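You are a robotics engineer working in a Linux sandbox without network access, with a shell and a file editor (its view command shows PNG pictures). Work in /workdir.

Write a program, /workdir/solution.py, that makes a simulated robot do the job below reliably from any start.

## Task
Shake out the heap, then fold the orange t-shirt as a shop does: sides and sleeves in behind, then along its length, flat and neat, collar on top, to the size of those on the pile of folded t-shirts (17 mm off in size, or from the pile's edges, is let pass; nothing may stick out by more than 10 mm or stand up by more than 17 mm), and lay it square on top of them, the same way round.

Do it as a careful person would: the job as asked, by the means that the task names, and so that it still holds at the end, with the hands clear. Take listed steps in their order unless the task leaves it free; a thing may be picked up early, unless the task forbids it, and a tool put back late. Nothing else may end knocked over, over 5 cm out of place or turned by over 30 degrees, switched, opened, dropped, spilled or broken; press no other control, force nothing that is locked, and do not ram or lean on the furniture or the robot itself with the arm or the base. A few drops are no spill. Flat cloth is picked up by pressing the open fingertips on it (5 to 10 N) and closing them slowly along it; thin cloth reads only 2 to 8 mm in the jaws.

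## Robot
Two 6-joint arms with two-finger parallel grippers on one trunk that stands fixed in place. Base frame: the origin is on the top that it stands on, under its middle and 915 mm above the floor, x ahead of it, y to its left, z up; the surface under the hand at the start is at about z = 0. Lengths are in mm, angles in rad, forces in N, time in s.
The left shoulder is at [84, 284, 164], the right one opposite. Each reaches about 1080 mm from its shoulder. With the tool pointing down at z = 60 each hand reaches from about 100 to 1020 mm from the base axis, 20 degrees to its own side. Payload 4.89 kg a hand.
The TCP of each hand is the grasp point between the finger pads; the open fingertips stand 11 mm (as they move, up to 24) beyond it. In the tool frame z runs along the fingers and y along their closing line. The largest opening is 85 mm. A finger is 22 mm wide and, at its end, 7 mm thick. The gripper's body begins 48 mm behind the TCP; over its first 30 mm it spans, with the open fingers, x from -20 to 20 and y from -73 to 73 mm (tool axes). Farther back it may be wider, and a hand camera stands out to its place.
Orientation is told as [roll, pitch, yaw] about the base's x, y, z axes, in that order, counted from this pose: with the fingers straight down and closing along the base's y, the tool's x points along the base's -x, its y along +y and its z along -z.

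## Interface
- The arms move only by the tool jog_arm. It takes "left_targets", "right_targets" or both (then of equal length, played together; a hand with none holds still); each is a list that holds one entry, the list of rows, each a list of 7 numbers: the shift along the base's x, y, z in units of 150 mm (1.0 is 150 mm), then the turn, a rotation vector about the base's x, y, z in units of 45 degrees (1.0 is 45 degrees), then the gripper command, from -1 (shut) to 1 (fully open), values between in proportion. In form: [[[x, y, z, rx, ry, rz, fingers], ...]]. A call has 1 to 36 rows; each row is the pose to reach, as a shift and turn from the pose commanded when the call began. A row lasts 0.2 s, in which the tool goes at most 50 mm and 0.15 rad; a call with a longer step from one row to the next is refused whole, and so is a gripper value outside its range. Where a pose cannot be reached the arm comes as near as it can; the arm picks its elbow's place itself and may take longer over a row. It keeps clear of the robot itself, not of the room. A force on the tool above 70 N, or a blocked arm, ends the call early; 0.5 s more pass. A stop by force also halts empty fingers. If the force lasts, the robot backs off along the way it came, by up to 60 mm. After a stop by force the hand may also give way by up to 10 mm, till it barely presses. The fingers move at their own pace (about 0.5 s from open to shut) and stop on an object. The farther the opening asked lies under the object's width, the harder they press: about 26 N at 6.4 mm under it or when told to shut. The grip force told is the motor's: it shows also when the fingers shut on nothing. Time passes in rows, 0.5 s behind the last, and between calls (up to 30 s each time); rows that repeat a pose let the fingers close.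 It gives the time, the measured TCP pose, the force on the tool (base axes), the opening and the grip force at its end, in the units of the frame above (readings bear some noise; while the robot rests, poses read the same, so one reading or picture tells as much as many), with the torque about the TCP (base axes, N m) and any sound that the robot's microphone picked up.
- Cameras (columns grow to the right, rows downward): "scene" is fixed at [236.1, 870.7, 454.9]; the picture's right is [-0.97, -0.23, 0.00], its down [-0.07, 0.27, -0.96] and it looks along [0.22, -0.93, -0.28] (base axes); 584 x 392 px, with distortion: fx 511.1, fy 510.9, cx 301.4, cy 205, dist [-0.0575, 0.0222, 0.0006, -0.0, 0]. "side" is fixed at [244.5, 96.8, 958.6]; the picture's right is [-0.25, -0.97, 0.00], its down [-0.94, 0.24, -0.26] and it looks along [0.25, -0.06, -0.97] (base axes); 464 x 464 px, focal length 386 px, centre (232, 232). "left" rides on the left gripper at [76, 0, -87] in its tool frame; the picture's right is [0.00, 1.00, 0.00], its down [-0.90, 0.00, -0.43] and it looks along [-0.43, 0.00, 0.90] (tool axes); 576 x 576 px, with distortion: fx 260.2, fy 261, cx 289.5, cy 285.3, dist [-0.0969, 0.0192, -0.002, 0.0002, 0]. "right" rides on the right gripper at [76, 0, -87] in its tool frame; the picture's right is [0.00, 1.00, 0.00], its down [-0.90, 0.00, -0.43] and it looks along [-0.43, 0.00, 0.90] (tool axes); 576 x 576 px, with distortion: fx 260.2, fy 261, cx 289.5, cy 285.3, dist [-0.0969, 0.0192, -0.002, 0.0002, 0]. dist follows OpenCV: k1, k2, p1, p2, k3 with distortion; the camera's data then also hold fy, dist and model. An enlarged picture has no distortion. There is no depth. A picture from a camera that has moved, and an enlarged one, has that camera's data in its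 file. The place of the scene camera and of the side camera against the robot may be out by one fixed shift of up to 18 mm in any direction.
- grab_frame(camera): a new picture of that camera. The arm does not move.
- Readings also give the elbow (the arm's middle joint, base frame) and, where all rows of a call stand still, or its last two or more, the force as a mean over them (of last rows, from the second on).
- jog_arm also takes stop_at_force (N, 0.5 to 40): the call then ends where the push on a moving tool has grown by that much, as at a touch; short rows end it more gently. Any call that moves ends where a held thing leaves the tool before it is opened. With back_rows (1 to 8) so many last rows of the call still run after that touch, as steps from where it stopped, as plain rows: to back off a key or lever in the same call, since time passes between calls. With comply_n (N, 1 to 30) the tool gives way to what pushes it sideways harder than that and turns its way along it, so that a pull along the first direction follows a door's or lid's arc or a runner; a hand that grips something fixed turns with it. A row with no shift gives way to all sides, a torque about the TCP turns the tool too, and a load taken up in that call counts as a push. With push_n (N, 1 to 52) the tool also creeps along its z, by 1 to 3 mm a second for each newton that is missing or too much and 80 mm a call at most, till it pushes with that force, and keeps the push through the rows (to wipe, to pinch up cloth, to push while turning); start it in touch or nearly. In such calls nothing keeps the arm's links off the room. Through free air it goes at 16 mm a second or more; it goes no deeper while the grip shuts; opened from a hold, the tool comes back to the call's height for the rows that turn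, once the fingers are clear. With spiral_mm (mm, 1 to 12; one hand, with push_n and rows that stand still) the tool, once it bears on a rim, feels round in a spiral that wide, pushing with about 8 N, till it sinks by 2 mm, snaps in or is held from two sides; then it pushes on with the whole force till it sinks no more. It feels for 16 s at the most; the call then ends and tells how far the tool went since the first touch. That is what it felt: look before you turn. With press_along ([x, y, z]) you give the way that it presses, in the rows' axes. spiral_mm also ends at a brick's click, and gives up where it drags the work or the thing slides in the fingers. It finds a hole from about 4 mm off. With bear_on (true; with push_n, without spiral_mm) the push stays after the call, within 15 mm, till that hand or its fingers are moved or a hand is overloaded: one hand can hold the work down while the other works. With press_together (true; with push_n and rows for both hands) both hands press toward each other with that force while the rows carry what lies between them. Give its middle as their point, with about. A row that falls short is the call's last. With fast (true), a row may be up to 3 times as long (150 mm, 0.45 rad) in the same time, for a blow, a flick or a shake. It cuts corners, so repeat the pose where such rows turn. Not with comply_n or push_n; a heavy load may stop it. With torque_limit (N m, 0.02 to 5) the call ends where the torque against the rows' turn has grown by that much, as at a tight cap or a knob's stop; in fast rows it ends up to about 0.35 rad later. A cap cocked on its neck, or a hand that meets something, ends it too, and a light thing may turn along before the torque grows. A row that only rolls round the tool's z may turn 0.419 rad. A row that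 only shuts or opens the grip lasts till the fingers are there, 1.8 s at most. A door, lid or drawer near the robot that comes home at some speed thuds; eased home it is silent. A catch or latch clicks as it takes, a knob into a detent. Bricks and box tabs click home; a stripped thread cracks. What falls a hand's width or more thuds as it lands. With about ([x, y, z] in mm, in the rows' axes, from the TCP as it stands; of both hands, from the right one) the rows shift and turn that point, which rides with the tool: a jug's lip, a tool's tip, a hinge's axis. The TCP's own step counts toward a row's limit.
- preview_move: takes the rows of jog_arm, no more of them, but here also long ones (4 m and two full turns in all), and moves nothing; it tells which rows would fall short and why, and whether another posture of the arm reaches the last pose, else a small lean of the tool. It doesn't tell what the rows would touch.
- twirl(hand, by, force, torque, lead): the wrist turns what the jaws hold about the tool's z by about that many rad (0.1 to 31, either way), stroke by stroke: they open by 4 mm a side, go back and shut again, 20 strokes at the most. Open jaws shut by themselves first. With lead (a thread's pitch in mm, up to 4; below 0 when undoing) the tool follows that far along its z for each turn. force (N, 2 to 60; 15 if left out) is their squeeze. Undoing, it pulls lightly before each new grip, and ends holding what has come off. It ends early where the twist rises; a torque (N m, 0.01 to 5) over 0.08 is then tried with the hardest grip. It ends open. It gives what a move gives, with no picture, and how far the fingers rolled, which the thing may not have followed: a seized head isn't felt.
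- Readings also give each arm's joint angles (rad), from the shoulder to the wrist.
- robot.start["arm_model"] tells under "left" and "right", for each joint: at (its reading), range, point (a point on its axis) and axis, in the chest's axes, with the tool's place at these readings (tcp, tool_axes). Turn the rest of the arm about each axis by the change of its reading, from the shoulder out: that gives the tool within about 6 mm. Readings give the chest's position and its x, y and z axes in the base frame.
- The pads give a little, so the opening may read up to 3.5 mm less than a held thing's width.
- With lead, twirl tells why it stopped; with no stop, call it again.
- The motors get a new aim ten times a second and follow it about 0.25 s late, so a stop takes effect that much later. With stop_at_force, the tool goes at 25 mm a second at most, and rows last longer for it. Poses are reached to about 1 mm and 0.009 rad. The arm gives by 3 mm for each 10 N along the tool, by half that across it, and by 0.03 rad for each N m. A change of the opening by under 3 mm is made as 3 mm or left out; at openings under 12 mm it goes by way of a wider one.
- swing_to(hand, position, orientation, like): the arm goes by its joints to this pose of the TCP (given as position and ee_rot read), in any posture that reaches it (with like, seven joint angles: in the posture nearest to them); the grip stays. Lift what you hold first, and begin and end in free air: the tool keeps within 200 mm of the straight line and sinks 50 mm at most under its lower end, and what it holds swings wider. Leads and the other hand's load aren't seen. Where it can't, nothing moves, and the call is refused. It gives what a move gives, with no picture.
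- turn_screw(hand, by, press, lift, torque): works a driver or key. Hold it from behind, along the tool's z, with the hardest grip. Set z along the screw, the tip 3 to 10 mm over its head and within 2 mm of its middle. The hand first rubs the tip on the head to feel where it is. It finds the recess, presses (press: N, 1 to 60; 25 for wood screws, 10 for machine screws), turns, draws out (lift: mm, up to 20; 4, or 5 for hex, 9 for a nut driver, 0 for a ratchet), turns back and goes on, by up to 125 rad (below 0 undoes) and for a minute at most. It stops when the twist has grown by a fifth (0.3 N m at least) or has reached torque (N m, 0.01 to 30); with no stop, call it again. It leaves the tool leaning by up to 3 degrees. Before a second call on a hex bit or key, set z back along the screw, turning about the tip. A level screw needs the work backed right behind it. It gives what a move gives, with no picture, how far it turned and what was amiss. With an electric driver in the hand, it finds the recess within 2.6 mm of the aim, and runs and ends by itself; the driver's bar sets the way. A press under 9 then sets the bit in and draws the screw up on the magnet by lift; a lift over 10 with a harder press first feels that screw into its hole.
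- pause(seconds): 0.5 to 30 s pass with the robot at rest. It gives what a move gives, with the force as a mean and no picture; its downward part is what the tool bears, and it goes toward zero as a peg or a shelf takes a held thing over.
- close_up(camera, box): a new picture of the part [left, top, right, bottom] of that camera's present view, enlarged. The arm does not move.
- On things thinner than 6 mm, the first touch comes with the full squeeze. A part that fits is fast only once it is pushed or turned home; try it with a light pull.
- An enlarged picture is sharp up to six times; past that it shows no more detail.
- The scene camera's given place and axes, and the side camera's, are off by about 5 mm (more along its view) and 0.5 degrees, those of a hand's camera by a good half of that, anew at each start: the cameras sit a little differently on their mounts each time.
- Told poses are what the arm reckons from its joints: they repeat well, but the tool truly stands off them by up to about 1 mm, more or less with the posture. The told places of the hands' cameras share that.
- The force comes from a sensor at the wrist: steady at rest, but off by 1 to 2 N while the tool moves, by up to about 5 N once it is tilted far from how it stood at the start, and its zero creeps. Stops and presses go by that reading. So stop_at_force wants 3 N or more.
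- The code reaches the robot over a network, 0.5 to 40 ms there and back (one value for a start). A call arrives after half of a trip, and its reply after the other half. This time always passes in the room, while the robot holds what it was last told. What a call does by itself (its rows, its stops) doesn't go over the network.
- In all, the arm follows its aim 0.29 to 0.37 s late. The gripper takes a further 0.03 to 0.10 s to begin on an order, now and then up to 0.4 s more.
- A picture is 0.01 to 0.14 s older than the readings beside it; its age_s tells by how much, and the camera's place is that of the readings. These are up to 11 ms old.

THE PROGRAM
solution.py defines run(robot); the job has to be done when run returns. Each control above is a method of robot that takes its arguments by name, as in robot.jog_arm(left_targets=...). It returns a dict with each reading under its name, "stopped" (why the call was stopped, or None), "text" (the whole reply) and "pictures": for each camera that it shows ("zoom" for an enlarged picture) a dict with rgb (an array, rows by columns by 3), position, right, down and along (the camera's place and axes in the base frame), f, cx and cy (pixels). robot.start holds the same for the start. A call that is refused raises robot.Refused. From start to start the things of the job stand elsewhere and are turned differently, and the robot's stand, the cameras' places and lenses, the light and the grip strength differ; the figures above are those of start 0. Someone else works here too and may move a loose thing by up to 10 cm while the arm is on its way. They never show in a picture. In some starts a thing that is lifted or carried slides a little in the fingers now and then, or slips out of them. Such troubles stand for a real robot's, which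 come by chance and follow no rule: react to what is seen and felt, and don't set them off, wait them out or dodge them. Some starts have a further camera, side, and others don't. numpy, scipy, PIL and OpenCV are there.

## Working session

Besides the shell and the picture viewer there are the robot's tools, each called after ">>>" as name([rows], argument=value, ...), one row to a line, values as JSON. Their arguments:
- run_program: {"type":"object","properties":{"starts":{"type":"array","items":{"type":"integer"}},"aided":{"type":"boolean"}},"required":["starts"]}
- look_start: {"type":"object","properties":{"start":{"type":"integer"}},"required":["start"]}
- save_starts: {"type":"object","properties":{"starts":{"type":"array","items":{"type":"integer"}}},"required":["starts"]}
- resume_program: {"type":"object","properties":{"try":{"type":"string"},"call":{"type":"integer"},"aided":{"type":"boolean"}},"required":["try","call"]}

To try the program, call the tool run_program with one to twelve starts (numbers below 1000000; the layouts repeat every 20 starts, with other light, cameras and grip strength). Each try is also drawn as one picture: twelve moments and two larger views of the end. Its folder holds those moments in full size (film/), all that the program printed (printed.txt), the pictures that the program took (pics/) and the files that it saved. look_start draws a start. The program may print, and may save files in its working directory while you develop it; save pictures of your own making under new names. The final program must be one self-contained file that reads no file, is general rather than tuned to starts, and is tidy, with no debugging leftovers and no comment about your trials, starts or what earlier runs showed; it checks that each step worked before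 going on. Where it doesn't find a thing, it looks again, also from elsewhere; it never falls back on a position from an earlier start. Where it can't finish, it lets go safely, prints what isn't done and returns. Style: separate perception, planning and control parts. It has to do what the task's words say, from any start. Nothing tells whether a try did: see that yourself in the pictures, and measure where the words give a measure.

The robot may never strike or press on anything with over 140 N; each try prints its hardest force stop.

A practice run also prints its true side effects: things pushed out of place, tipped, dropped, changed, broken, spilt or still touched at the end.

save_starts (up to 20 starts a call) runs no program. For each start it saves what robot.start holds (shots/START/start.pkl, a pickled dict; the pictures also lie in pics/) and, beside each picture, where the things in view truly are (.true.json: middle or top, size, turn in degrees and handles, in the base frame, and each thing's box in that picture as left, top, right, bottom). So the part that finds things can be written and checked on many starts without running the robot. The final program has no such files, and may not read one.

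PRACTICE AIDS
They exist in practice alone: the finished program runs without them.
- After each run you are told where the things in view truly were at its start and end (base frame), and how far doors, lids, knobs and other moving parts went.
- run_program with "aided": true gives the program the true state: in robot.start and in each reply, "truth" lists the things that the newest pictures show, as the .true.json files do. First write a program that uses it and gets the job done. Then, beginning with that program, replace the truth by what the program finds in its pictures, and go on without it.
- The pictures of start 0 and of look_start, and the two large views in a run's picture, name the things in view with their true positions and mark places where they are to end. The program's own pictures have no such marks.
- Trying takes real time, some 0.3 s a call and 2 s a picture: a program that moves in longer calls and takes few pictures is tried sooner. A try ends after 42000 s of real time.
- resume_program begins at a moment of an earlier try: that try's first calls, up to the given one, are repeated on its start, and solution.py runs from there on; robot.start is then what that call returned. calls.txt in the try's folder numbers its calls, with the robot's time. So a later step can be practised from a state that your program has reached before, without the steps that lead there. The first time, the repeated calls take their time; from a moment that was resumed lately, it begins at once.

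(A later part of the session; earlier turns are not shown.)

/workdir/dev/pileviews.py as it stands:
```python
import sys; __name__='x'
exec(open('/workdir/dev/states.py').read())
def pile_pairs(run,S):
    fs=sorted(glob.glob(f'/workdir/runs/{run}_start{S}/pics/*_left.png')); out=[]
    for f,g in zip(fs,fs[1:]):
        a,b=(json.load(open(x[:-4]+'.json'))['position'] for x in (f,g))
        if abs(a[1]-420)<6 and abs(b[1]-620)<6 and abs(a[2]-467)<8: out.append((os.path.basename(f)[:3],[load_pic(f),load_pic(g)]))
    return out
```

>>> run_program(starts=[84,85,86,87,89,90,91,92,93,94,95,108])

```text
start 84: the program ran to its end; ended at 346 s after 247 calls; force stops 0; side effects: none; picture: runs/029_start84/film.png
truly, at the start (base frame, mm): orange t-shirt middle [332.0, 80.0, 35.0], its own corners (two of the hem, then the upper outer ends) [[288.0, 87.0, 1.0], [338.0, 107.0, 2.0], [448.0, 89.0, 1.0], [292.0, 22.0, 1.0]], the middle of its top edge [362.0, 79.0, 56.0], 18% lying open; nutcracker lever middle [827.0, 362.0, 245.0], turned to 85.0 degrees (shut 0.0, open 85.0); salad spinner lid middle [578.0, 530.0, 148.0], turned to -0.0 degrees (shut 0.0, open 100.0); salad spinner crank middle [580.0, 375.0, 69.0], turned to -0.0 degrees (shut 0.0, open 360.0); sealed box of foil sheets middle [765.0, -100.0, 45.0], turned -76.0 degrees; ramekin middle [540.0, -270.0, 23.0], turned -103.0 degrees; paper towel roll middle [809.0, 497.0, 140.0], turned -1.0 degrees; salad spinner basket middle [580.0, 530.0, 63.0], turned to 0.0 degrees (shut 0.0, open 90.0); salad spinner middle [580.0, 522.0, 70.0], turned -90.0 degrees; walnut middle [665.0, 292.0, 14.0], turned -57.0 degrees; walnut middle [687.0, 141.0, 14.0], turned 1.0 degrees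; walnut middle [686.0, 211.0, 14.0], turned -31.0 degrees; nutcracker middle [826.0, 259.0, 37.0], turned -1.0 degrees
truly, at the end (base frame, mm): orange t-shirt middle [280.0, 540.0, 54.0], its own corners (two of the hem, then the upper outer ends) [[355.0, 538.0, 54.0], [345.0, 496.0, 60.0], [277.0, 485.0, 50.0], [305.0, 599.0, 54.0]], the middle of its top edge [380.0, 532.0, 43.0], 28% lying open; salad spinner lid middle [578.0, 530.0, 148.0], turned to -0.0 degrees (shut 0.0, open 100.0); salad spinner crank middle [580.0, 375.0, 69.0], turned to -0.0 degrees (shut 0.0, open 360.0); folded blue t-shirt middle [284.0, 534.0, 31.0], turned -104.0 degrees; salad spinner basket middle [580.0, 530.0, 63.0], turned to 0.0 degrees (shut 0.0, open 90.0); salad spinner middle [580.0, 522.0, 70.0], turned -90.0 degrees; folded green t-shirt middle [283.0, 526.0, 10.0], turned -106.0 degrees
truly, parts that move: nutcracker lever turns from 0 (shut) to 85 (open) degrees: 85 at the start, 85 to 85 on the way, 85 at the end; salad spinner lid turns from 0 (shut) to 100 (open) degrees: -0 at the start, -0 to -0 on the way, -0 at the end; salad spinner crank turns from 0 (shut) to 360 (open) degrees: -0 at the start, -0 to -0 on the way, -0 at the end; salad spinner basket turns from 0 (shut) to 90 (open) degrees: 0 at the start, 0 to 0 on the way, 0 at the end; hand coffee mill crank turns from 0 (shut) to 360 (open) degrees: 0 at the start, 0 to 0 on the way, 0 at the end; hand coffee mill grounds drawer slides from 0 (shut) to 75 (open) mm: 0 at the start, 0 to 0 on the way, 0 at the end

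start 85: the program ran to its end; ended at 495 s after 348 calls; force stops 0; side effects: none; picture: runs/029_start85/film.png
truly, at the start (base frame, mm): orange t-shirt middle [332.0, 80.0, 35.0], its own corners (two of the hem, then the upper outer ends) [[288.0, 87.0, 1.0], [338.0, 107.0, 2.0], [448.0, 89.0, 1.0], [292.0, 22.0, 1.0]], the middle of its top edge [362.0, 79.0, 56.0], 18% lying open; salad spinner lid middle [578.0, 530.0, 148.0], turned to -0.0 degrees (shut 0.0, open 100.0); nutcracker lever middle [835.0, 382.0, 245.0], turned to 85.0 degrees (shut 0.0, open 85.0); salad spinner crank middle [580.0, 375.0, 69.0], turned to -0.0 degrees (shut 0.0, open 360.0); salad spinner basket middle [580.0, 530.0, 63.0], turned to 0.0 degrees (shut 0.0, open 90.0); salad spinner middle [580.0, 522.0, 70.0], turned -90.0 degrees; paper towel roll middle [819.0, 512.0, 140.0], turned 2.0 degrees; ramekin middle [554.0, -256.0, 23.0], turned -72.0 degrees; rinsed brussels sprout middle [741.0, 603.0, 16.0], turned 1.0 degrees; walnut middle [704.0, 273.0, 14.0], turned -111.0 degrees; hand coffee mill crank middle [465.0, 810.0, 169.0], turned to 0.0 degrees (shut 0.0, open 360.0); folded blue t-shirt middle [300.0, 500.0, 31.0], turned -100.0 degrees; rinsed brussels sprout middle [781.0, 648.0, 16.0], turned 1.0 degrees; sealed box of foil sheets middle [765.0, -100.0, 45.0], turned -76.0 degrees; walnut middle [687.0, 206.0, 14.0], turned -50.0 degrees
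truly, at the end (base frame, mm): orange t-shirt middle [305.0, 499.0, 54.0], its own corners (two of the hem, then the upper outer ends) [[391.0, 512.0, 51.0], [377.0, 452.0, 54.0], [291.0, 460.0, 52.0], [313.0, 543.0, 51.0]], the middle of its top edge [417.0, 482.0, 43.0], 27% lying open; salad spinner lid middle [578.0, 530.0, 148.0], turned to -0.0 degrees (shut 0.0, open 100.0); folded blue t-shirt middle [315.0, 498.0, 31.0], turned -98.0 degrees; salad spinner crank middle [580.0, 375.0, 69.0], turned to -0.0 degrees (shut 0.0, open 360.0); folded green t-shirt middle [316.0, 487.0, 10.0], turned -100.0 degrees; salad spinner basket middle [580.0, 530.0, 63.0], turned to 0.0 degrees (shut 0.0, open 90.0); salad spinner middle [580.0, 522.0, 70.0], turned -90.0 degrees
truly, parts that move: salad spinner lid turns from 0 (shut) to 100 (open) degrees: -0 at the start, -0 to -0 on the way, -0 at the end; nutcracker lever turns from 0 (shut) to 85 (open) degrees: 85 at the start, 85 to 85 on the way, 85 at the end; salad spinner crank turns from 0 (shut) to 360 (open) degrees: -0 at the start, -0 to -0 on the way, -0 at the end; salad spinner basket turns from 0 (shut) to 90 (open) degrees: 0 at the start, 0 to 0 on the way, 0 at the end; hand coffee mill crank turns from 0 (shut) to 360 (open) degrees: 0 at the start, 0 to 0 on the way, 0 at the end; hand coffee mill grounds drawer slides from 0 (shut) to 75 (open) mm: 0 at the start, 0 to 0 on the way, 0 at the end
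Starting over: the shirt sticks out over the pile by 25 mm

start 86: the program ran to its end; ended at 731 s after 505 calls; force stops 0; side effects: none; picture: runs/029_start86/film.png
truly, at the start (base frame, mm): orange t-shirt middle [332.0, 80.0, 35.0], its own corners (two of the hem, then the upper outer ends) [[288.0, 87.0, 1.0], [338.0, 107.0, 2.0], [448.0, 89.0, 1.0], [292.0, 22.0, 1.0]], the middle of its top edge [362.0, 79.0, 56.0], 18% lying open; salad spinner lid middle [578.0, 530.0, 148.0], turned to -0.0 degrees (shut 0.0, open 100.0); ramekin middle [559.0, -247.0, 23.0], turned -75.0 degrees; salad spinner crank middle [580.0, 375.0, 69.0], turned to -0.0 degrees (shut 0.0, open 360.0); salad spinner basket middle [580.0, 530.0, 63.0], turned to 0.0 degrees (shut 0.0, open 90.0); salad spinner middle [580.0, 522.0, 70.0], turned -90.0 degrees; sealed box of foil sheets middle [765.0, -100.0, 45.0], turned -76.0 degrees; nutcracker lever middle [838.0, 363.0, 245.0], turned to 85.0 degrees (shut 0.0, open 85.0); paper towel roll middle [824.0, 502.0, 140.0], turned -3.0 degrees; walnut middle [677.0, 279.0, 14.0], turned -73.0 degrees; folded blue t-shirt middle [270.0, 503.0, 31.0], turned -89.0 degrees; folded green t-shirt middle [272.0, 498.0, 10.0], turned -91.0 degrees; walnut middle [687.0, 206.0, 14.0], turned -50.0 degrees; rinsed brussels sprout middle [768.0, 601.0, 16.0], turned -3.0 degrees
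truly, at the end (base frame, mm): orange t-shirt middle [269.0, 510.0, 53.0], its own corners (two of the hem, then the upper outer ends) [[349.0, 536.0, 60.0], [360.0, 491.0, 49.0], [275.0, 440.0, 50.0], [275.0, 563.0, 54.0]], the middle of its top edge [380.0, 498.0, 43.0], 27% lying open; salad spinner lid middle [578.0, 530.0, 148.0], turned to -0.0 degrees (shut 0.0, open 100.0); salad spinner crank middle [580.0, 375.0, 69.0], turned to -0.0 degrees (shut 0.0, open 360.0); folded blue t-shirt middle [272.0, 504.0, 31.0], turned -90.0 degrees; salad spinner basket middle [580.0, 530.0, 63.0], turned to 0.0 degrees (shut 0.0, open 90.0); salad spinner middle [580.0, 522.0, 70.0], turned -90.0 degrees; folded green t-shirt middle [273.0, 498.0, 10.0], turned -92.0 degrees
truly, parts that move: salad spinner lid turns from 0 (shut) to 100 (open) degrees: -0 at the start, -0 to -0 on the way, -0 at the end; salad spinner crank turns from 0 (shut) to 360 (open) degrees: -0 at the start, -0 to -0 on the way, -0 at the end; salad spinner basket turns from 0 (shut) to 90 (open) degrees: 0 at the start, 0 to 0 on the way, 0 at the end; nutcracker lever turns from 0 (shut) to 85 (open) degrees: 85 at the start, 85 to 85 on the way, 85 at the end; hand coffee mill crank turns from 0 (shut) to 360 (open) degrees: 0 at the start, 0 to 0 on the way, 0 at the end; hand coffee mill grounds drawer slides from 0 (shut) to 75 (open) mm: 0 at the start, 0 to 0 on the way, 0 at the end
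Starting over: the width is off by 25 mm
Starting over: the fingers do not get hold of the cloth

start 87: the program ran to its end; ended at 582 s after 405 calls; force stops 0; side effects: none; picture: runs/029_start87/film.png
truly, at the start (base frame, mm): orange t-shirt middle [336.0, 83.0, 32.0], its own corners (two of the hem, then the upper outer ends) [[340.0, 4.0, 1.0], [332.0, 76.0, 1.0], [434.0, 132.0, 1.0], [259.0, 28.0, 1.0]], the middle of its top edge [358.0, 167.0, 5.0], 21% lying open; salad spinner crank middle [580.0, 375.0, 69.0], turned to -0.0 degrees (shut 0.0, open 360.0); salad spinner lid middle [578.0, 530.0, 148.0], turned to -0.0 degrees (shut 0.0, open 100.0); ramekin middle [582.0, -240.0, 23.0], turned -79.0 degrees; sealed box of foil sheets middle [765.0, -100.0, 45.0], turned -76.0 degrees; nutcracker lever middle [824.0, 374.0, 245.0], turned to 85.0 degrees (shut 0.0, open 85.0); salad spinner middle [580.0, 522.0, 70.0], turned -90.0 degrees; salad spinner basket middle [580.0, 530.0, 63.0], turned to 0.0 degrees (shut 0.0, open 90.0); walnut middle [659.0, 272.0, 14.0], turned -75.0 degrees; folded blue t-shirt middle [305.0, 506.0, 31.0], turned -86.0 degrees; walnut middle [687.0, 206.0, 14.0], turned -50.0 degrees; walnut middle [707.0, 128.0, 14.0], turned -10.0 degrees; paper towel roll middle [790.0, 501.0, 140.0], turned -1.0 degrees; folded green t-shirt middle [309.0, 504.0, 10.0], turned -87.0 degrees
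truly, at the end (base frame, mm): orange t-shirt middle [298.0, 509.0, 54.0], its own corners (two of the hem, then the upper outer ends) [[382.0, 533.0, 51.0], [383.0, 486.0, 51.0], [310.0, 449.0, 51.0], [301.0, 583.0, 52.0]], the middle of its top edge [409.0, 519.0, 43.0], 27% lying open; salad spinner lid middle [578.0, 530.0, 148.0], turned to -0.0 degrees (shut 0.0, open 100.0); folded blue t-shirt middle [303.0, 506.0, 31.0], turned -86.0 degrees; salad spinner crank middle [580.0, 375.0, 69.0], turned to -0.0 degrees (shut 0.0, open 360.0); salad spinner basket middle [580.0, 530.0, 63.0], turned to 0.0 degrees (shut 0.0, open 90.0); folded green t-shirt middle [308.0, 504.0, 10.0], turned -88.0 degrees; salad spinner middle [580.0, 522.0, 70.0], turned -90.0 degrees
truly, parts that move: salad spinner crank turns from 0 (shut) to 360 (open) degrees: -0 at the start, -0 to -0 on the way, -0 at the end; salad spinner lid turns from 0 (shut) to 100 (open) degrees: -0 at the start, -0 to -0 on the way, -0 at the end; nutcracker lever turns from 0 (shut) to 85 (open) degrees: 85 at the start, 85 to 85 on the way, 85 at the end; salad spinner basket turns from 0 (shut) to 90 (open) degrees: 0 at the start, 0 to 0 on the way, 0 at the end; hand coffee mill crank turns from 0 (shut) to 360 (open) degrees: 0 at the start, 0 to 0 on the way, 0 at the end; hand coffee mill grounds drawer slides from 0 (shut) to 75 (open) mm: 0 at the start, 0 to 0 on the way, 0 at the end
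Starting over: stopped in row 3 (left hand): the held thing left the tool; the commanded pose is now the measured one

start 89: the simulator could not run this start; take another

start 90: the program ran to its end; ended at 1365 s after 945 calls; force stops 0; side effects: none; picture: runs/029_start90/film.png
truly, at the start (base frame, mm): orange t-shirt middle [336.0, 83.0, 32.0], its own corners (two of the hem, then the upper outer ends) [[340.0, 4.0, 1.0], [332.0, 76.0, 1.0], [434.0, 132.0, 1.0], [259.0, 28.0, 1.0]], the middle of its top edge [358.0, 167.0, 5.0], 21% lying open; salad spinner lid middle [578.0, 530.0, 148.0], turned to -0.0 degrees (shut 0.0, open 100.0); salad spinner crank middle [580.0, 375.0, 69.0], turned to -0.0 degrees (shut 0.0, open 360.0); ramekin middle [586.0, -217.0, 23.0], turned -90.0 degrees; sealed box of foil sheets middle [765.0, -100.0, 45.0], turned -76.0 degrees; salad spinner basket middle [580.0, 530.0, 63.0], turned to 0.0 degrees (shut 0.0, open 90.0); salad spinner middle [580.0, 522.0, 70.0], turned -90.0 degrees; nutcracker lever middle [829.0, 372.0, 245.0], turned to 85.0 degrees (shut 0.0, open 85.0); folded blue t-shirt middle [304.0, 499.0, 31.0], turned -86.0 degrees; walnut middle [707.0, 148.0, 14.0], turned -8.0 degrees; folded green t-shirt middle [309.0, 497.0, 10.0], turned -87.0 degrees; walnut middle [697.0, 273.0, 14.0], turned -78.0 degrees; walnut middle [687.0, 206.0, 14.0], turned -50.0 degrees; paper towel roll middle [817.0, 499.0, 140.0], turned -1.0 degrees
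truly, at the end (base frame, mm): orange t-shirt middle [303.0, 487.0, 56.0], its own corners (two of the hem, then the upper outer ends) [[315.0, 508.0, 63.0], [370.0, 488.0, 53.0], [321.0, 432.0, 51.0], [299.0, 557.0, 43.0]], the middle of its top edge [413.0, 491.0, 45.0], 26% lying open; salad spinner lid middle [578.0, 530.0, 148.0], turned to -0.0 degrees (shut 0.0, open 100.0); folded blue t-shirt middle [315.0, 500.0, 31.0], turned -89.0 degrees; salad spinner crank middle [580.0, 375.0, 69.0], turned to -0.0 degrees (shut 0.0, open 360.0); folded green t-shirt middle [318.0, 496.0, 10.0], turned -90.0 degrees; salad spinner basket middle [580.0, 530.0, 63.0], turned to 0.0 degrees (shut 0.0, open 90.0); salad spinner middle [580.0, 522.0, 70.0], turned -90.0 degrees
truly, parts that move: salad spinner lid turns from 0 (shut) to 100 (open) degrees: -0 at the start, -0 to -0 on the way, -0 at the end; salad spinner crank turns from 0 (shut) to 360 (open) degrees: -0 at the start, -0 to -0 on the way, -0 at the end; salad spinner basket turns from 0 (shut) to 90 (open) degrees: 0 at the start, 0 to 0 on the way, 0 at the end; nutcracker lever turns from 0 (shut) to 85 (open) degrees: 85 at the start, 85 to 85 on the way, 85 at the end; hand coffee mill crank turns from 0 (shut) to 360 (open) degrees: 0 at the start, 0 to 0 on the way, 0 at the end; hand coffee mill grounds drawer slides from 0 (shut) to 75 (open) mm: 0 at the start, 0 to 0 on the way, 0 at the end
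Starting over: a side sticks out by 9 mm
Starting over: stopped in row 4 (left hand): the held thing left the tool; the commanded pose is now the measured one
Starting over: a shoulder is pushed back by 15 mm
Starting over: a shoulder is pushed back by 13 mm
Starting over: a side sticks out by 11 mm
Not as asked: a side sticks out by 11 mm
Not as asked: the shirt sticks out over the pile by 22 mm
Not as asked: a side sticks out by 11 mm
Not as asked: the shirt sticks out over the pile by 19 mm

start 91: the program ran to its end; ended at 773 s after 521 calls; force stops 0; side effects: none; picture: runs/029_start91/film.png
truly, at the start (base frame, mm): orange t-shirt middle [358.0, 80.0, 35.0], its own corners (two of the hem, then the upper outer ends) [[402.0, 73.0, 1.0], [352.0, 53.0, 2.0], [242.0, 71.0, 1.0], [398.0, 138.0, 1.0]], the middle of its top edge [329.0, 81.0, 56.0], 18% lying open; salad spinner lid middle [578.0, 530.0, 148.0], turned to -0.0 degrees (shut 0.0, open 100.0); ramekin middle [569.0, -214.0, 23.0], turned -85.0 degrees; nutcracker lever middle [819.0, 367.0, 245.0], turned to 85.0 degrees (shut 0.0, open 85.0); salad spinner crank middle [580.0, 375.0, 69.0], turned to -0.0 degrees (shut 0.0, open 360.0); sealed box of foil sheets middle [765.0, -100.0, 45.0], turned -76.0 degrees; salad spinner basket middle [580.0, 530.0, 63.0], turned to 0.0 degrees (shut 0.0, open 90.0); salad spinner middle [580.0, 522.0, 70.0], turned -90.0 degrees; paper towel roll middle [832.0, 502.0, 140.0], turned -1.0 degrees; walnut middle [698.0, 286.0, 14.0], turned -73.0 degrees; walnut middle [666.0, 214.0, 14.0], turned -40.0 degrees; hand coffee mill crank middle [465.0, 810.0, 169.0], turned to 0.0 degrees (shut 0.0, open 360.0); folded blue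 t-shirt middle [283.0, 502.0, 31.0], turned -100.0 degrees
truly, at the end (base frame, mm): orange t-shirt middle [285.0, 511.0, 54.0], its own corners (two of the hem, then the upper outer ends) [[364.0, 508.0, 55.0], [356.0, 472.0, 50.0], [279.0, 449.0, 51.0], [309.0, 601.0, 45.0]], the middle of its top edge [381.0, 486.0, 43.0], 28% lying open; salad spinner lid middle [578.0, 530.0, 148.0], turned to -0.0 degrees (shut 0.0, open 100.0); folded blue t-shirt middle [296.0, 503.0, 31.0], turned -103.0 degrees; salad spinner crank middle [580.0, 375.0, 69.0], turned to -0.0 degrees (shut 0.0, open 360.0); salad spinner basket middle [580.0, 530.0, 63.0], turned to 0.0 degrees (shut 0.0, open 90.0); folded green t-shirt middle [295.0, 494.0, 10.0], turned -104.0 degrees; salad spinner middle [580.0, 522.0, 70.0], turned -90.0 degrees
truly, parts that move: salad spinner lid turns from 0 (shut) to 100 (open) degrees: -0 at the start, -0 to -0 on the way, -0 at the end; nutcracker lever turns from 0 (shut) to 85 (open) degrees: 85 at the start, 85 to 85 on the way, 85 at the end; salad spinner crank turns from 0 (shut) to 360 (open) degrees: -0 at the start, -0 to -0 on the way, -0 at the end; salad spinner basket turns from 0 (shut) to 90 (open) degrees: 0 at the start, 0 to 0 on the way, 0 at the end; hand coffee mill crank turns from 0 (shut) to 360 (open) degrees: 0 at the start, 0 to 0 on the way, 0 at the end; hand coffee mill grounds drawer slides from 0 (shut) to 75 (open) mm: 0 at the start, 0 to 0 on the way, 0 at the end
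Starting over: the shirt sticks out over the pile by 15 mm
Starting over: the shirt sticks out over the pile by 13 mm

start 92: the simulator could not run this start; take another

start 93: the program ran to its end; ended at 754 s after 503 calls; force stops 0; side effects: none; picture: runs/029_start93/film.png
truly, at the start (base frame, mm): orange t-shirt middle [336.0, 83.0, 32.0], its own corners (two of the hem, then the upper outer ends) [[340.0, 4.0, 1.0], [332.0, 76.0, 1.0], [434.0, 132.0, 1.0], [259.0, 28.0, 1.0]], the middle of its top edge [358.0, 167.0, 5.0], 21% lying open; salad spinner lid middle [578.0, 530.0, 148.0], turned to -0.0 degrees (shut 0.0, open 100.0); salad spinner basket middle [580.0, 530.0, 63.0], turned to 0.0 degrees (shut 0.0, open 90.0); salad spinner middle [580.0, 522.0, 70.0], turned -90.0 degrees; paper towel roll middle [800.0, 485.0, 140.0], turned -2.0 degrees; salad spinner crank middle [580.0, 375.0, 69.0], turned to -0.0 degrees (shut 0.0, open 360.0); nutcracker lever middle [810.0, 358.0, 245.0], turned to 85.0 degrees (shut 0.0, open 85.0); ramekin middle [552.0, -221.0, 23.0], turned -81.0 degrees; sealed box of foil sheets middle [765.0, -100.0, 45.0], turned -76.0 degrees; walnut middle [675.0, 123.0, 14.0], turned -18.0 degrees; rinsed brussels sprout middle [731.0, 680.0, 16.0], turned -1.0 degrees; rinsed brussels sprout middle [781.0, 648.0, 16.0], turned 1.0 degrees; hand coffee mill middle [530.0, 810.0, 74.0], turned -90.0 degrees; hand coffee mill grounds drawer middle [502.0, 810.0, 35.0], slid to 0.0 (shut 0.0, open 75.0); walnut middle [687.0, 206.0, 14.0], turned -50.0 degrees; walnut middle [684.0, 271.0, 14.0], turned -82.0 degrees
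truly, at the end (base frame, mm): orange t-shirt middle [299.0, 533.0, 54.0], its own corners (two of the hem, then the upper outer ends) [[376.0, 524.0, 52.0], [355.0, 495.0, 51.0], [284.0, 485.0, 51.0], [340.0, 604.0, 47.0]], the middle of its top edge [400.0, 513.0, 43.0], 28% lying open; salad spinner lid middle [578.0, 530.0, 148.0], turned to -0.0 degrees (shut 0.0, open 100.0); folded blue t-shirt middle [307.0, 526.0, 31.0], turned -107.0 degrees; salad spinner crank middle [580.0, 375.0, 69.0], turned to -0.0 degrees (shut 0.0, open 360.0); salad spinner basket middle [580.0, 530.0, 63.0], turned to 0.0 degrees (shut 0.0, open 90.0); salad spinner middle [580.0, 522.0, 70.0], turned -90.0 degrees; folded green t-shirt middle [305.0, 520.0, 10.0], turned -108.0 degrees
truly, parts that move: salad spinner lid turns from 0 (shut) to 100 (open) degrees: -0 at the start, -0 to -0 on the way, -0 at the end; salad spinner basket turns from 0 (shut) to 90 (open) degrees: 0 at the start, 0 to 0 on the way, 0 at the end; salad spinner crank turns from 0 (shut) to 360 (open) degrees: -0 at the start, -0 to -0 on the way, -0 at the end; nutcracker lever turns from 0 (shut) to 85 (open) degrees: 85 at the start, 85 to 85 on the way, 85 at the end; hand coffee mill grounds drawer slides from 0 (shut) to 75 (open) mm: 0 at the start, 0 to 0 on the way, 0 at the end; hand coffee mill crank turns from 0 (shut) to 360 (open) degrees: 0 at the start, 0 to 0 on the way, 0 at the end
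Starting over: the shirt sticks out over the pile by 23 mm

start 94: the program ran to its end; ended at 328 s after 243 calls; force stops 0; side effects: none; picture: runs/029_start94/film.png
truly, at the start (base frame, mm): orange t-shirt middle [336.0, 83.0, 32.0], its own corners (two of the hem, then the upper outer ends) [[340.0, 4.0, 1.0], [332.0, 76.0, 1.0], [434.0, 132.0, 1.0], [259.0, 28.0, 1.0]], the middle of its top edge [358.0, 167.0, 5.0], 21% lying open; salad spinner lid middle [578.0, 530.0, 148.0], turned to -0.0 degrees (shut 0.0, open 100.0); nutcracker lever middle [811.0, 354.0, 245.0], turned to 85.0 degrees (shut 0.0, open 85.0); ramekin middle [557.0, -235.0, 23.0], turned -88.0 degrees; salad spinner basket middle [580.0, 530.0, 63.0], turned to 0.0 degrees (shut 0.0, open 90.0); salad spinner middle [580.0, 522.0, 70.0], turned -90.0 degrees; salad spinner crank middle [580.0, 375.0, 69.0], turned to -0.0 degrees (shut 0.0, open 360.0); paper towel roll middle [841.0, 485.0, 140.0], turned 1.0 degrees; sealed box of foil sheets middle [765.0, -100.0, 45.0], turned -76.0 degrees; walnut middle [659.0, 282.0, 14.0], turned -93.0 degrees; rinsed brussels sprout middle [781.0, 648.0, 16.0], turned 1.0 degrees; hand coffee mill crank middle [465.0, 810.0, 169.0], turned to 0.0 degrees (shut 0.0, open 360.0); rinsed brussels sprout middle [761.0, 696.0, 16.0], turned 13.0 degrees; walnut middle [689.0, 207.0, 14.0], turned -46.0 degrees; nutcracker middle [816.0, 251.0, 37.0], turned 3.0 degrees; hand coffee mill middle [530.0, 810.0, 74.0], turned -90.0 degrees
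truly, at the end (base frame, mm): orange t-shirt middle [260.0, 514.0, 54.0], its own corners (two of the hem, then the upper outer ends) [[340.0, 548.0, 56.0], [353.0, 505.0, 52.0], [271.0, 443.0, 55.0], [284.0, 505.0, 59.0]], the middle of its top edge [362.0, 524.0, 43.0], 27% lying open; salad spinner lid middle [578.0, 530.0, 148.0], turned to -0.0 degrees (shut 0.0, open 100.0); salad spinner crank middle [580.0, 375.0, 69.0], turned to -0.0 degrees (shut 0.0, open 360.0); folded blue t-shirt middle [259.0, 518.0, 31.0], turned -82.0 degrees; salad spinner basket middle [580.0, 530.0, 63.0], turned to 0.0 degrees (shut 0.0, open 90.0); salad spinner middle [580.0, 522.0, 70.0], turned -90.0 degrees; folded green t-shirt middle [263.0, 519.0, 10.0], turned -83.0 degrees
truly, parts that move: salad spinner lid turns from 0 (shut) to 100 (open) degrees: -0 at the start, -0 to -0 on the way, -0 at the end; nutcracker lever turns from 0 (shut) to 85 (open) degrees: 85 at the start, 85 to 85 on the way, 85 at the end; salad spinner basket turns from 0 (shut) to 90 (open) degrees: 0 at the start, 0 to 0 on the way, 0 at the end; salad spinner crank turns from 0 (shut) to 360 (open) degrees: -0 at the start, -0 to -0 on the way, -0 at the end; hand coffee mill crank turns from 0 (shut) to 360 (open) degrees: 0 at the start, 0 to 0 on the way, 0 at the end; hand coffee mill grounds drawer slides from 0 (shut) to 75 (open) mm: 0 at the start, 0 to 0 on the way, 0 at the end

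start 95: the program ran to its end; ended at 314 s after 221 calls; force stops 0; side effects: none; picture: runs/029_start95/film.png
truly, at the start (base frame, mm): orange t-shirt middle [354.0, 77.0, 32.0], its own corners (two of the hem, then the upper outer ends) [[350.0, 156.0, 1.0], [358.0, 84.0, 1.0], [256.0, 28.0, 1.0], [431.0, 132.0, 1.0]], the middle of its top edge [332.0, -7.0, 5.0], 21% lying open; salad spinner lid middle [578.0, 530.0, 148.0], turned to -0.0 degrees (shut 0.0, open 100.0); salad spinner crank middle [580.0, 375.0, 69.0], turned to -0.0 degrees (shut 0.0, open 360.0); salad spinner basket middle [580.0, 530.0, 63.0], turned to 0.0 degrees (shut 0.0, open 90.0); salad spinner middle [580.0, 522.0, 70.0], turned -90.0 degrees; walnut middle [664.0, 280.0, 14.0], turned -88.0 degrees; folded blue t-shirt middle [305.0, 526.0, 31.0], turned -92.0 degrees; nutcracker lever middle [834.0, 361.0, 245.0], turned to 85.0 degrees (shut 0.0, open 85.0); folded green t-shirt middle [306.0, 520.0, 10.0], turned -93.0 degrees; walnut middle [670.0, 212.0, 14.0], turned -55.0 degrees; ramekin middle [584.0, -208.0, 23.0], turned -97.0 degrees; sealed box of foil sheets middle [765.0, -100.0, 45.0], turned -76.0 degrees; walnut middle [674.0, 145.0, 14.0], turned -11.0 degrees; paper towel roll middle [846.0, 499.0, 140.0], turned 1.0 degrees; rinsed brussels sprout middle [762.0, 594.0, 16.0], turned 3.0 degrees; nutcracker middle [826.0, 259.0, 37.0], turned -4.0 degrees
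truly, at the end (base frame, mm): orange t-shirt middle [291.0, 527.0, 54.0], its own corners (two of the hem, then the upper outer ends) [[364.0, 542.0, 51.0], [367.0, 494.0, 50.0], [291.0, 456.0, 51.0], [307.0, 611.0, 50.0]], the middle of its top edge [412.0, 519.0, 43.0], 28% lying open; salad spinner lid middle [578.0, 530.0, 148.0], turned to -0.0 degrees (shut 0.0, open 100.0); salad spinner crank middle [580.0, 375.0, 69.0], turned to -0.0 degrees (shut 0.0, open 360.0); salad spinner basket middle [580.0, 530.0, 63.0], turned to 0.0 degrees (shut 0.0, open 90.0); salad spinner middle [580.0, 522.0, 70.0], turned -90.0 degrees
truly, parts that move: salad spinner lid turns from 0 (shut) to 100 (open) degrees: -0 at the start, -0 to -0 on the way, -0 at the end; salad spinner crank turns from 0 (shut) to 360 (open) degrees: -0 at the start, -0 to -0 on the way, -0 at the end; salad spinner basket turns from 0 (shut) to 90 (open) degrees: 0 at the start, 0 to 0 on the way, 0 at the end; nutcracker lever turns from 0 (shut) to 85 (open) degrees: 85 at the start, 85 to 85 on the way, 85 at the end; hand coffee mill crank turns from 0 (shut) to 360 (open) degrees: 0 at the start, 0 to 0 on the way, 0 at the end; hand coffee mill grounds drawer slides from 0 (shut) to 75 (open) mm: 0 at the start, 0 to 0 on the way, 0 at the end

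start 108: the program ran to its end; ended at 1209 s after 741 calls; force stops 0; side effects: none; picture: runs/029_start108/film.png
truly, at the start (base frame, mm): orange t-shirt middle [354.0, 77.0, 32.0], its own corners (two of the hem, then the upper outer ends) [[350.0, 156.0, 1.0], [358.0, 84.0, 1.0], [256.0, 28.0, 1.0], [431.0, 132.0, 1.0]], the middle of its top edge [332.0, -7.0, 5.0], 21% lying open; salad spinner lid middle [578.0, 530.0, 148.0], turned to -0.0 degrees (shut 0.0, open 100.0); salad spinner basket middle [580.0, 530.0, 63.0], turned to -0.0 degrees (shut 0.0, open 90.0); salad spinner middle [580.0, 522.0, 70.0], turned -90.0 degrees; salad spinner crank middle [580.0, 375.0, 69.0], turned to -0.0 degrees (shut 0.0, open 360.0); paper towel roll middle [800.0, 505.0, 140.0], turned 1.0 degrees; nutcracker lever middle [833.0, 378.0, 245.0], turned to 85.0 degrees (shut 0.0, open 85.0); walnut middle [668.0, 274.0, 14.0], turned -103.0 degrees; rinsed brussels sprout middle [781.0, 648.0, 16.0], turned 1.0 degrees; ramekin middle [563.0, -242.0, 23.0], turned -112.0 degrees; folded blue t-shirt middle [360.0, 621.0, 26.0], turned -94.0 degrees; hand coffee mill crank middle [465.0, 810.0, 169.0], turned to 0.0 degrees (shut 0.0, open 360.0); walnut middle [687.0, 206.0, 14.0], turned -50.0 degrees; sealed box of foil sheets middle [765.0, -100.0, 45.0], turned -76.0 degrees; hand coffee mill middle [530.0, 810.0, 74.0], turned -90.0 degrees; nutcracker middle [828.0, 275.0, 37.0], turned -2.0 degrees
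truly, at the end (base frame, mm): orange t-shirt middle [490.0, 37.0, 15.0], its own corners (two of the hem, then the upper outer ends) [[556.0, 59.0, 12.0], [560.0, 22.0, 13.0], [497.0, -11.0, 9.0], [524.0, 4.0, 30.0]], the middle of its top edge [606.0, 26.0, 2.0], 28% lying open; salad spinner lid middle [578.0, 530.0, 148.0], turned to -0.0 degrees (shut 0.0, open 100.0); salad spinner crank middle [580.0, 375.0, 69.0], turned to -0.0 degrees (shut 0.0, open 360.0); salad spinner basket middle [580.0, 530.0, 63.0], turned to -0.0 degrees (shut 0.0, open 90.0); salad spinner middle [580.0, 522.0, 70.0], turned -90.0 degrees; folded green t-shirt middle [262.0, 524.0, 10.0], turned -91.0 degrees
truly, parts that move: salad spinner lid turns from 0 (shut) to 100 (open) degrees: -0 at the start, -0 to -0 on the way, -0 at the end; salad spinner basket turns from 0 (shut) to 90 (open) degrees: -0 at the start, -0 to -0 on the way, -0 at the end; salad spinner crank turns from 0 (shut) to 360 (open) degrees: -0 at the start, -0 to -0 on the way, -0 at the end; nutcracker lever turns from 0 (shut) to 85 (open) degrees: 85 at the start, 85 to 85 on the way, 85 at the end; hand coffee mill crank turns from 0 (shut) to 360 (open) degrees: 0 at the start, 0 to 0 on the way, 0 at the end; hand coffee mill grounds drawer slides from 0 (shut) to 75 (open) mm: 0 at the start, 0 to 0 on the way, 0 at the end
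Starting over: the length is off by 18 mm
Starting over: the shirt sticks out over the pile by 14 mm
Starting over: the arms cannot reach the shirt
Starting over: the arms cannot reach the shirt
Starting over: the arms cannot reach the shirt
Not done: the shirt does not lie folded on the pile as asked; the arms cannot reach the shirt
```

```bash
cd /workdir && cat src/*.py > /tmp/sol.py && python3 dev/ends.py 029 84 85 86 87 90 91 93 94 95 108; cat dev/ends.py; ls dev
```

```text
s84 189x227 r2 d15 -1deg o[-3, -6, 4, -3] sh0 rise 9.0 pile [284. 535.] laid [287. 538.]
s85 176x226 r2 d13 -0deg o[-4, 1, -6, -2] sh0 rise 10.5 pile [314. 494.] laid [312. 491.]
s86 186x221 r6 d14 -3deg o[-2, -6, 3, 3] sh0 rise 12.0 pile [269. 507.] laid [273. 509.]
s87 179x222 r3 d12 -0deg o[-3, -5, -3, -4] sh0 rise 10.5 pile [304. 506.] laid [305. 508.]
s90 180x222 r12 d31 2deg o[-2, -2, -16, 21] sh14 rise 12.0 pile [317. 507.] laid [316. 490.]
s91 191x230 r2 d18 1deg o[-3, 2, 5, 3] sh0 rise 7.5 pile [302. 508.] laid [299. 510.]
s93 184x227 r2 d16 2deg o[0, -5, -1, 1] sh0 rise 6.0 pile [307. 526.] laid [308. 526.]
s94 183x225 r3 d9 -0deg o[2, -6, -3, 2] sh0 rise 9.0 pile [260. 518.] laid [264. 517.]
s95 179x230 r2 d18 0deg o[-1, 3, -4, -2] sh0 rise 7.5 pile [306. 525.] laid [304. 523.]
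108 not on pile
# end states of an unaided run: ends.py RUN start...
import sys; A=sys.argv[1:]
exec(open('/workdir/dev/pileviews.py').read())
def put(im,t,y):
    cv2.putText(im,t,(3,y),0,0.45,(0,0,0),3); cv2.putText(im,t,(3,y),0,0.45,(255,255,255),1)
ims=[]
for S in map(int,A[1:]):
    PP=pile_pairs(A[0],S); pile=None
    for n,P in PP:
        p=find_pile(P,BESIDE)
        if p is not None: pile,oth=p,orange_things(P,BESIDE,p.top+20)
    pile.top=42.; P=PP[-1][1]
    try: o=Outline(P,BESIDE,54,0.0,oth,0.5)
    except Setback: print(S,'not on pile'); continue
    b=box_round(o.filled(),pile.up); Z=[load_pic(f) for f in sorted(glob.glob(f'/workdir/runs/{A[0]}_start{S}/pics/*_zoom.png'))[-3:]]
    rel=Relief(Z,b,42.) if Z else None
    t1=f's{S} {b.width:.0f}x{b.length:.0f} r{ragged(o,b):.0f} d{shoulder_drop(o,b):.0f} {np.degrees(heading(b.up)-heading(pile.up)):.0f}deg'
    t2=f'o{overhangs(o,pile).round().astype(int).tolist()} sh{pile_showing(P,BESIDE,b,32):.0f} rise {rel.rise.max() if rel else -1:.1f}'
    print(t1,t2,'pile',pile.middle.round(),'laid',b.middle.round(),flush=True)
    g=Grid(*(pile.middle[:,None]+[-165,165]),1.0); im=g.colours(P[1],50)[:,:,::-1].copy()
    cv2.polylines(im,[np.array([g.cells(pile.at(a*pile.length/2,s*pile.width/2))[::-1] for a,s in ((1,1),(1,-1),(-1,-1),(-1,1))]).round().astype(np.int32)],True,(255,255,0),1)
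    put(im,t1,14); put(im,t2,322); ims.append(im)
while len(ims)%4: ims.append(0*ims[0])
cv2.imwrite('/tmp/m.png',np.vstack([np.hstack(ims[i:i+4]) for i in range(0,len(ims),4)]))
body.py
carry_search.py
carrystat.py
cfg.py
dataset.py
e1.py
e2.py
e21.py
e27.py
e3.py
e4.py
e5.py
e6.py
e7.py
ed.py
ends.py
feas.py
feasall.py
feaslag.py
foldstat.py
hooks.py
kin.py
laids.py
lib0.py
match.py
mock.py
mont.py
orth.py
ov.sh
patfeas.py
piles.pkl
pileviews.py
rel3.py
rel4.py
relief.py
replan.py
scans.py
seq.py
sidestat.py
smoke.py
states.py
stuck.py
vm.py
why.py
```

View /tmp/m.png

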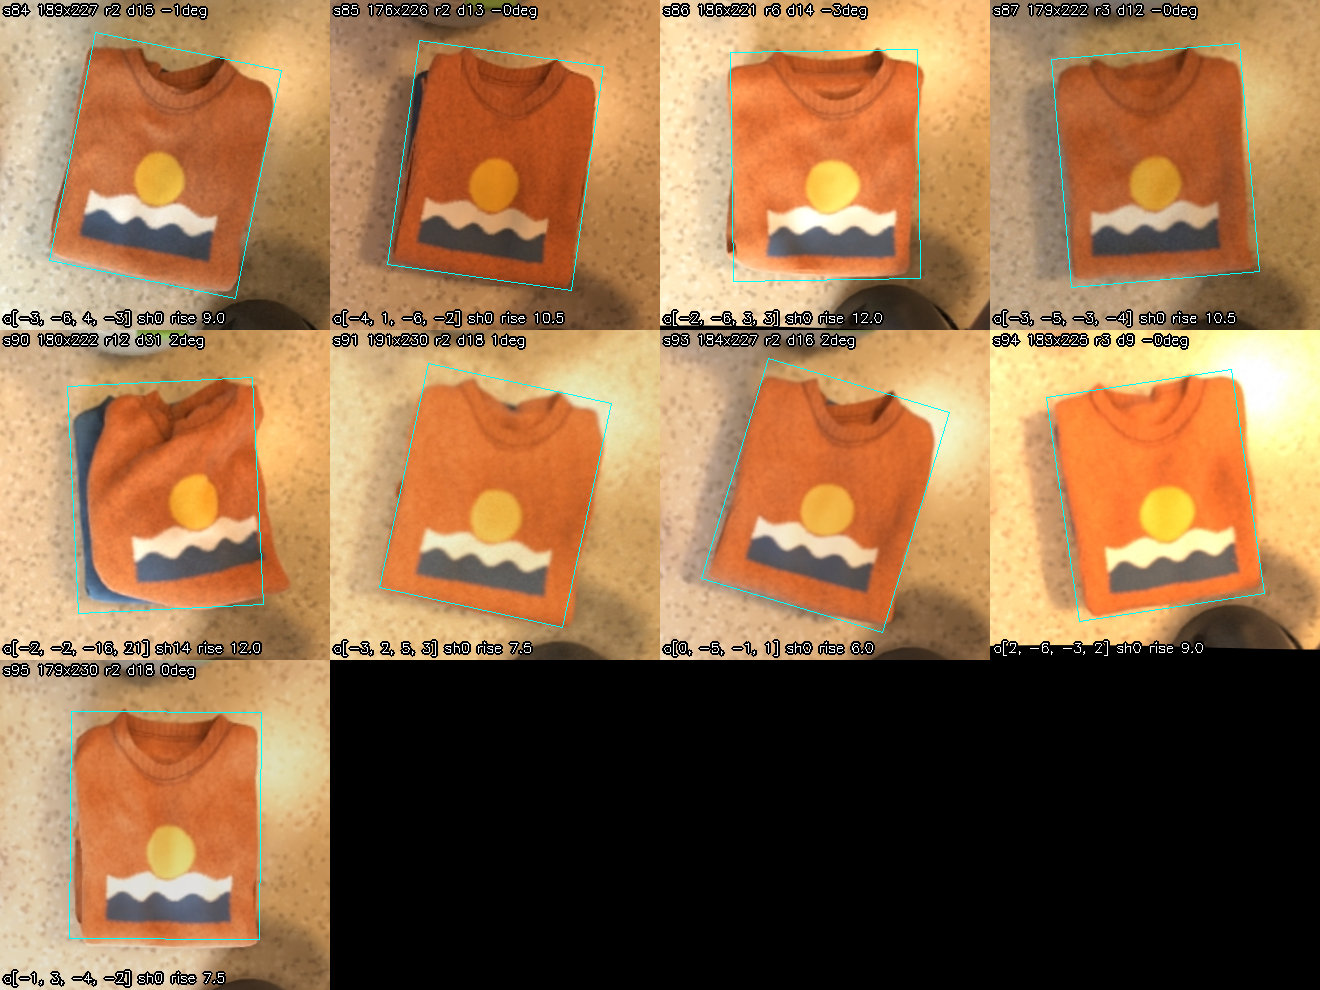

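```bash
cd /workdir; for d in runs/029_start*; do echo $d $(ls $d | tr '\n' ' ') first $(stat -c %y $(ls -tr $d/pics/* 2>/dev/null| head -1) 2>/dev/null | cut -c12-19) last $(stat -c %y $(ls -t $d/pics/* 2>/dev/null | head -1) 2>/dev/null | cut -c12-19); done; nproc; cat dev/seq.py dev/pileviews.py dev/laids.py; head -20 runs/029_start90/calls.txt
```

```text
runs/029_start108 calls.txt film film.png pics printed.txt solution.py first 00:00:00 last 00:00:00
runs/029_start84 calls.txt film film.png pics printed.txt solution.py first 00:00:00 last 00:00:00
runs/029_start85 calls.txt film film.png pics printed.txt solution.py first 00:00:00 last 00:00:00
runs/029_start86 calls.txt film film.png pics printed.txt solution.py first 00:00:00 last 00:00:00
runs/029_start87 calls.txt film film.png pics printed.txt solution.py first 00:00:00 last 00:00:00
runs/029_start89 calls.txt film film.png pics printed.txt solution.py first 00:00:00 last 00:00:00
runs/029_start90 calls.txt film film.png pics printed.txt solution.py first 00:00:00 last 00:00:00
runs/029_start91 calls.txt film film.png pics printed.txt solution.py first 00:00:00 last 00:00:00
runs/029_start92 calls.txt film film.png pics printed.txt solution.py first 00:00:00 last 00:00:00
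runs/029_start93 calls.txt film film.png pics printed.txt solution.py first 00:00:00 last 00:00:00
runs/029_start94 calls.txt film film.png pics printed.txt solution.py first 00:00:00 last 00:00:00
runs/029_start95 calls.txt film film.png pics printed.txt solution.py first 00:00:00 last 00:00:00
2
# the counter looks of an unaided run as a montage: seq.py RUN start out [scale] [cols] [first] [last]
import sys; A=sys.argv[1:]
exec(open('/workdir/dev/pileviews.py').read())
S=int(A[1]); k=float(A[3]) if len(A)>3 else 0.45; cols=int(A[4]) if len(A)>4 else 9; a=int(A[5]) if len(A)>5 else 0; b=int(A[6]) if len(A)>6 else 999
ims=[]; out=[]
for i,(n,P) in enumerate(looks(A[0],S)):
    if not a<=i<=b: continue
    t=f'{i}'
    try:
        o=Outline(P,COUNTER)
        if o.area>45000:
            lay=read_lay(o); t+=f' m{lay.matched:.0f} b{abs(o.depth(lay.flat(EDGE[BODY_EDGE]))).max():.0f}'+(' F' if o.shows_front else '')
            if lies_flat(o,lay,0): t+=' OK'
    except Setback: t+=' -'
    im=cv2.resize(COUNTER.colours(P[1],3)[:,35:-35,::-1],None,fx=k,fy=k,interpolation=cv2.INTER_AREA)
    cv2.putText(im,t,(2,11),0,0.38,(0,0,0),3); cv2.putText(im,t,(2,11),0,0.38,(255,255,255),1); ims.append(im); out.append(t)
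while len(ims)%cols: ims.append(0*ims[0])
cv2.imwrite(A[2],np.vstack([np.hstack(ims[i:i+cols]) for i in range(0,len(ims),cols)])); print(S,len(out))
import sys; __name__='x'
exec(open('/workdir/dev/states.py').read())
def pile_pairs(run,S):
    fs=sorted(glob.glob(f'/workdir/runs/{run}_start{S}/pics/*_left.png')); out=[]
    for f,g in zip(fs,fs[1:]):
        a,b=(json.load(open(x[:-4]+'.json'))['position'] for x in (f,g))
        if abs(a[1]-420)<6 and abs(b[1]-620)<6 and abs(a[2]-467)<8: out.append((os.path.basename(f)[:3],[load_pic(f),load_pic(g)]))
    return out
# every look at a laid shirt in an unaided run: laids.py RUN start...
import sys; A=sys.argv[1:]
exec(open('/workdir/dev/pileviews.py').read())
def put(im,t,y):
    cv2.putText(im,t,(3,y),0,0.42,(0,0,0),3); cv2.putText(im,t,(3,y),0,0.42,(255,255,255),1)
ims=[]
for S in map(int,A[1:]):
    pile=None; count=0
    for n,P in pile_pairs(A[0],S):
        p=find_pile(P,BESIDE)
        if p is not None: pile,oth,count=p,orange_things(P,BESIDE,p.top+20),0; pile.top=42.; continue
        count+=1
        if count>1: continue
        try: o=Outline(P,BESIDE,54,0.0,oth,0.5)
        except Setback: continue
        b=box_round(o.filled(),pile.up)
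        t1=f's{S} {n} {b.width:.0f}x{b.length:.0f} r{ragged(o,b):.0f} d{shoulder_drop(o,b):.0f} {np.degrees(heading(b.up)-heading(pile.up)):.0f}deg'
        t2=f'o{overhangs(o,pile).round().astype(int).tolist()}'
        print(t1,t2,'pile',pile.middle.round(),round(np.degrees(heading(pile.up))),round(pile.width),round(pile.length),flush=True)
        g=Grid(*(pile.middle[:,None]+[-160,160]),1.25); im=g.colours(P[1],50)[:,:,::-1].copy()
        cv2.polylines(im,[np.array([g.cells(pile.at(a*pile.length/2,s*pile.width/2))[::-1] for a,s in ((1,1),(1,-1),(-1,-1),(-1,1))]).round().astype(np.int32)],True,(255,255,0),1)
        put(im,t1,14); put(im,t2,250); ims.append(im)
while len(ims)%5: ims.append(0*ims[0])
cv2.imwrite('/tmp/m.png',np.vstack([np.hstack(ims[i:i+5]) for i in range(0,len(ims),5)]))
1 2.1 s jog_arm
2 2.2 s grab_frame
3 4.1 s jog_arm
4 4.1 s grab_frame
5 7.3 s jog_arm
6 9.3 s jog_arm
7 10.3 s pause
8 11.1 s jog_arm
9 13.8 s jog_arm
10 13.9 s grab_frame
11 13.9 s grab_frame
12 14.6 s preview_move
13 14.7 s preview_move
14 16.7 s jog_arm
15 17.5 s jog_arm
16 19.0 s jog_arm
17 20.6 s jog_arm
18 26.2 s jog_arm
19 27.3 s jog_arm
20 27.3 s grab_frame
```

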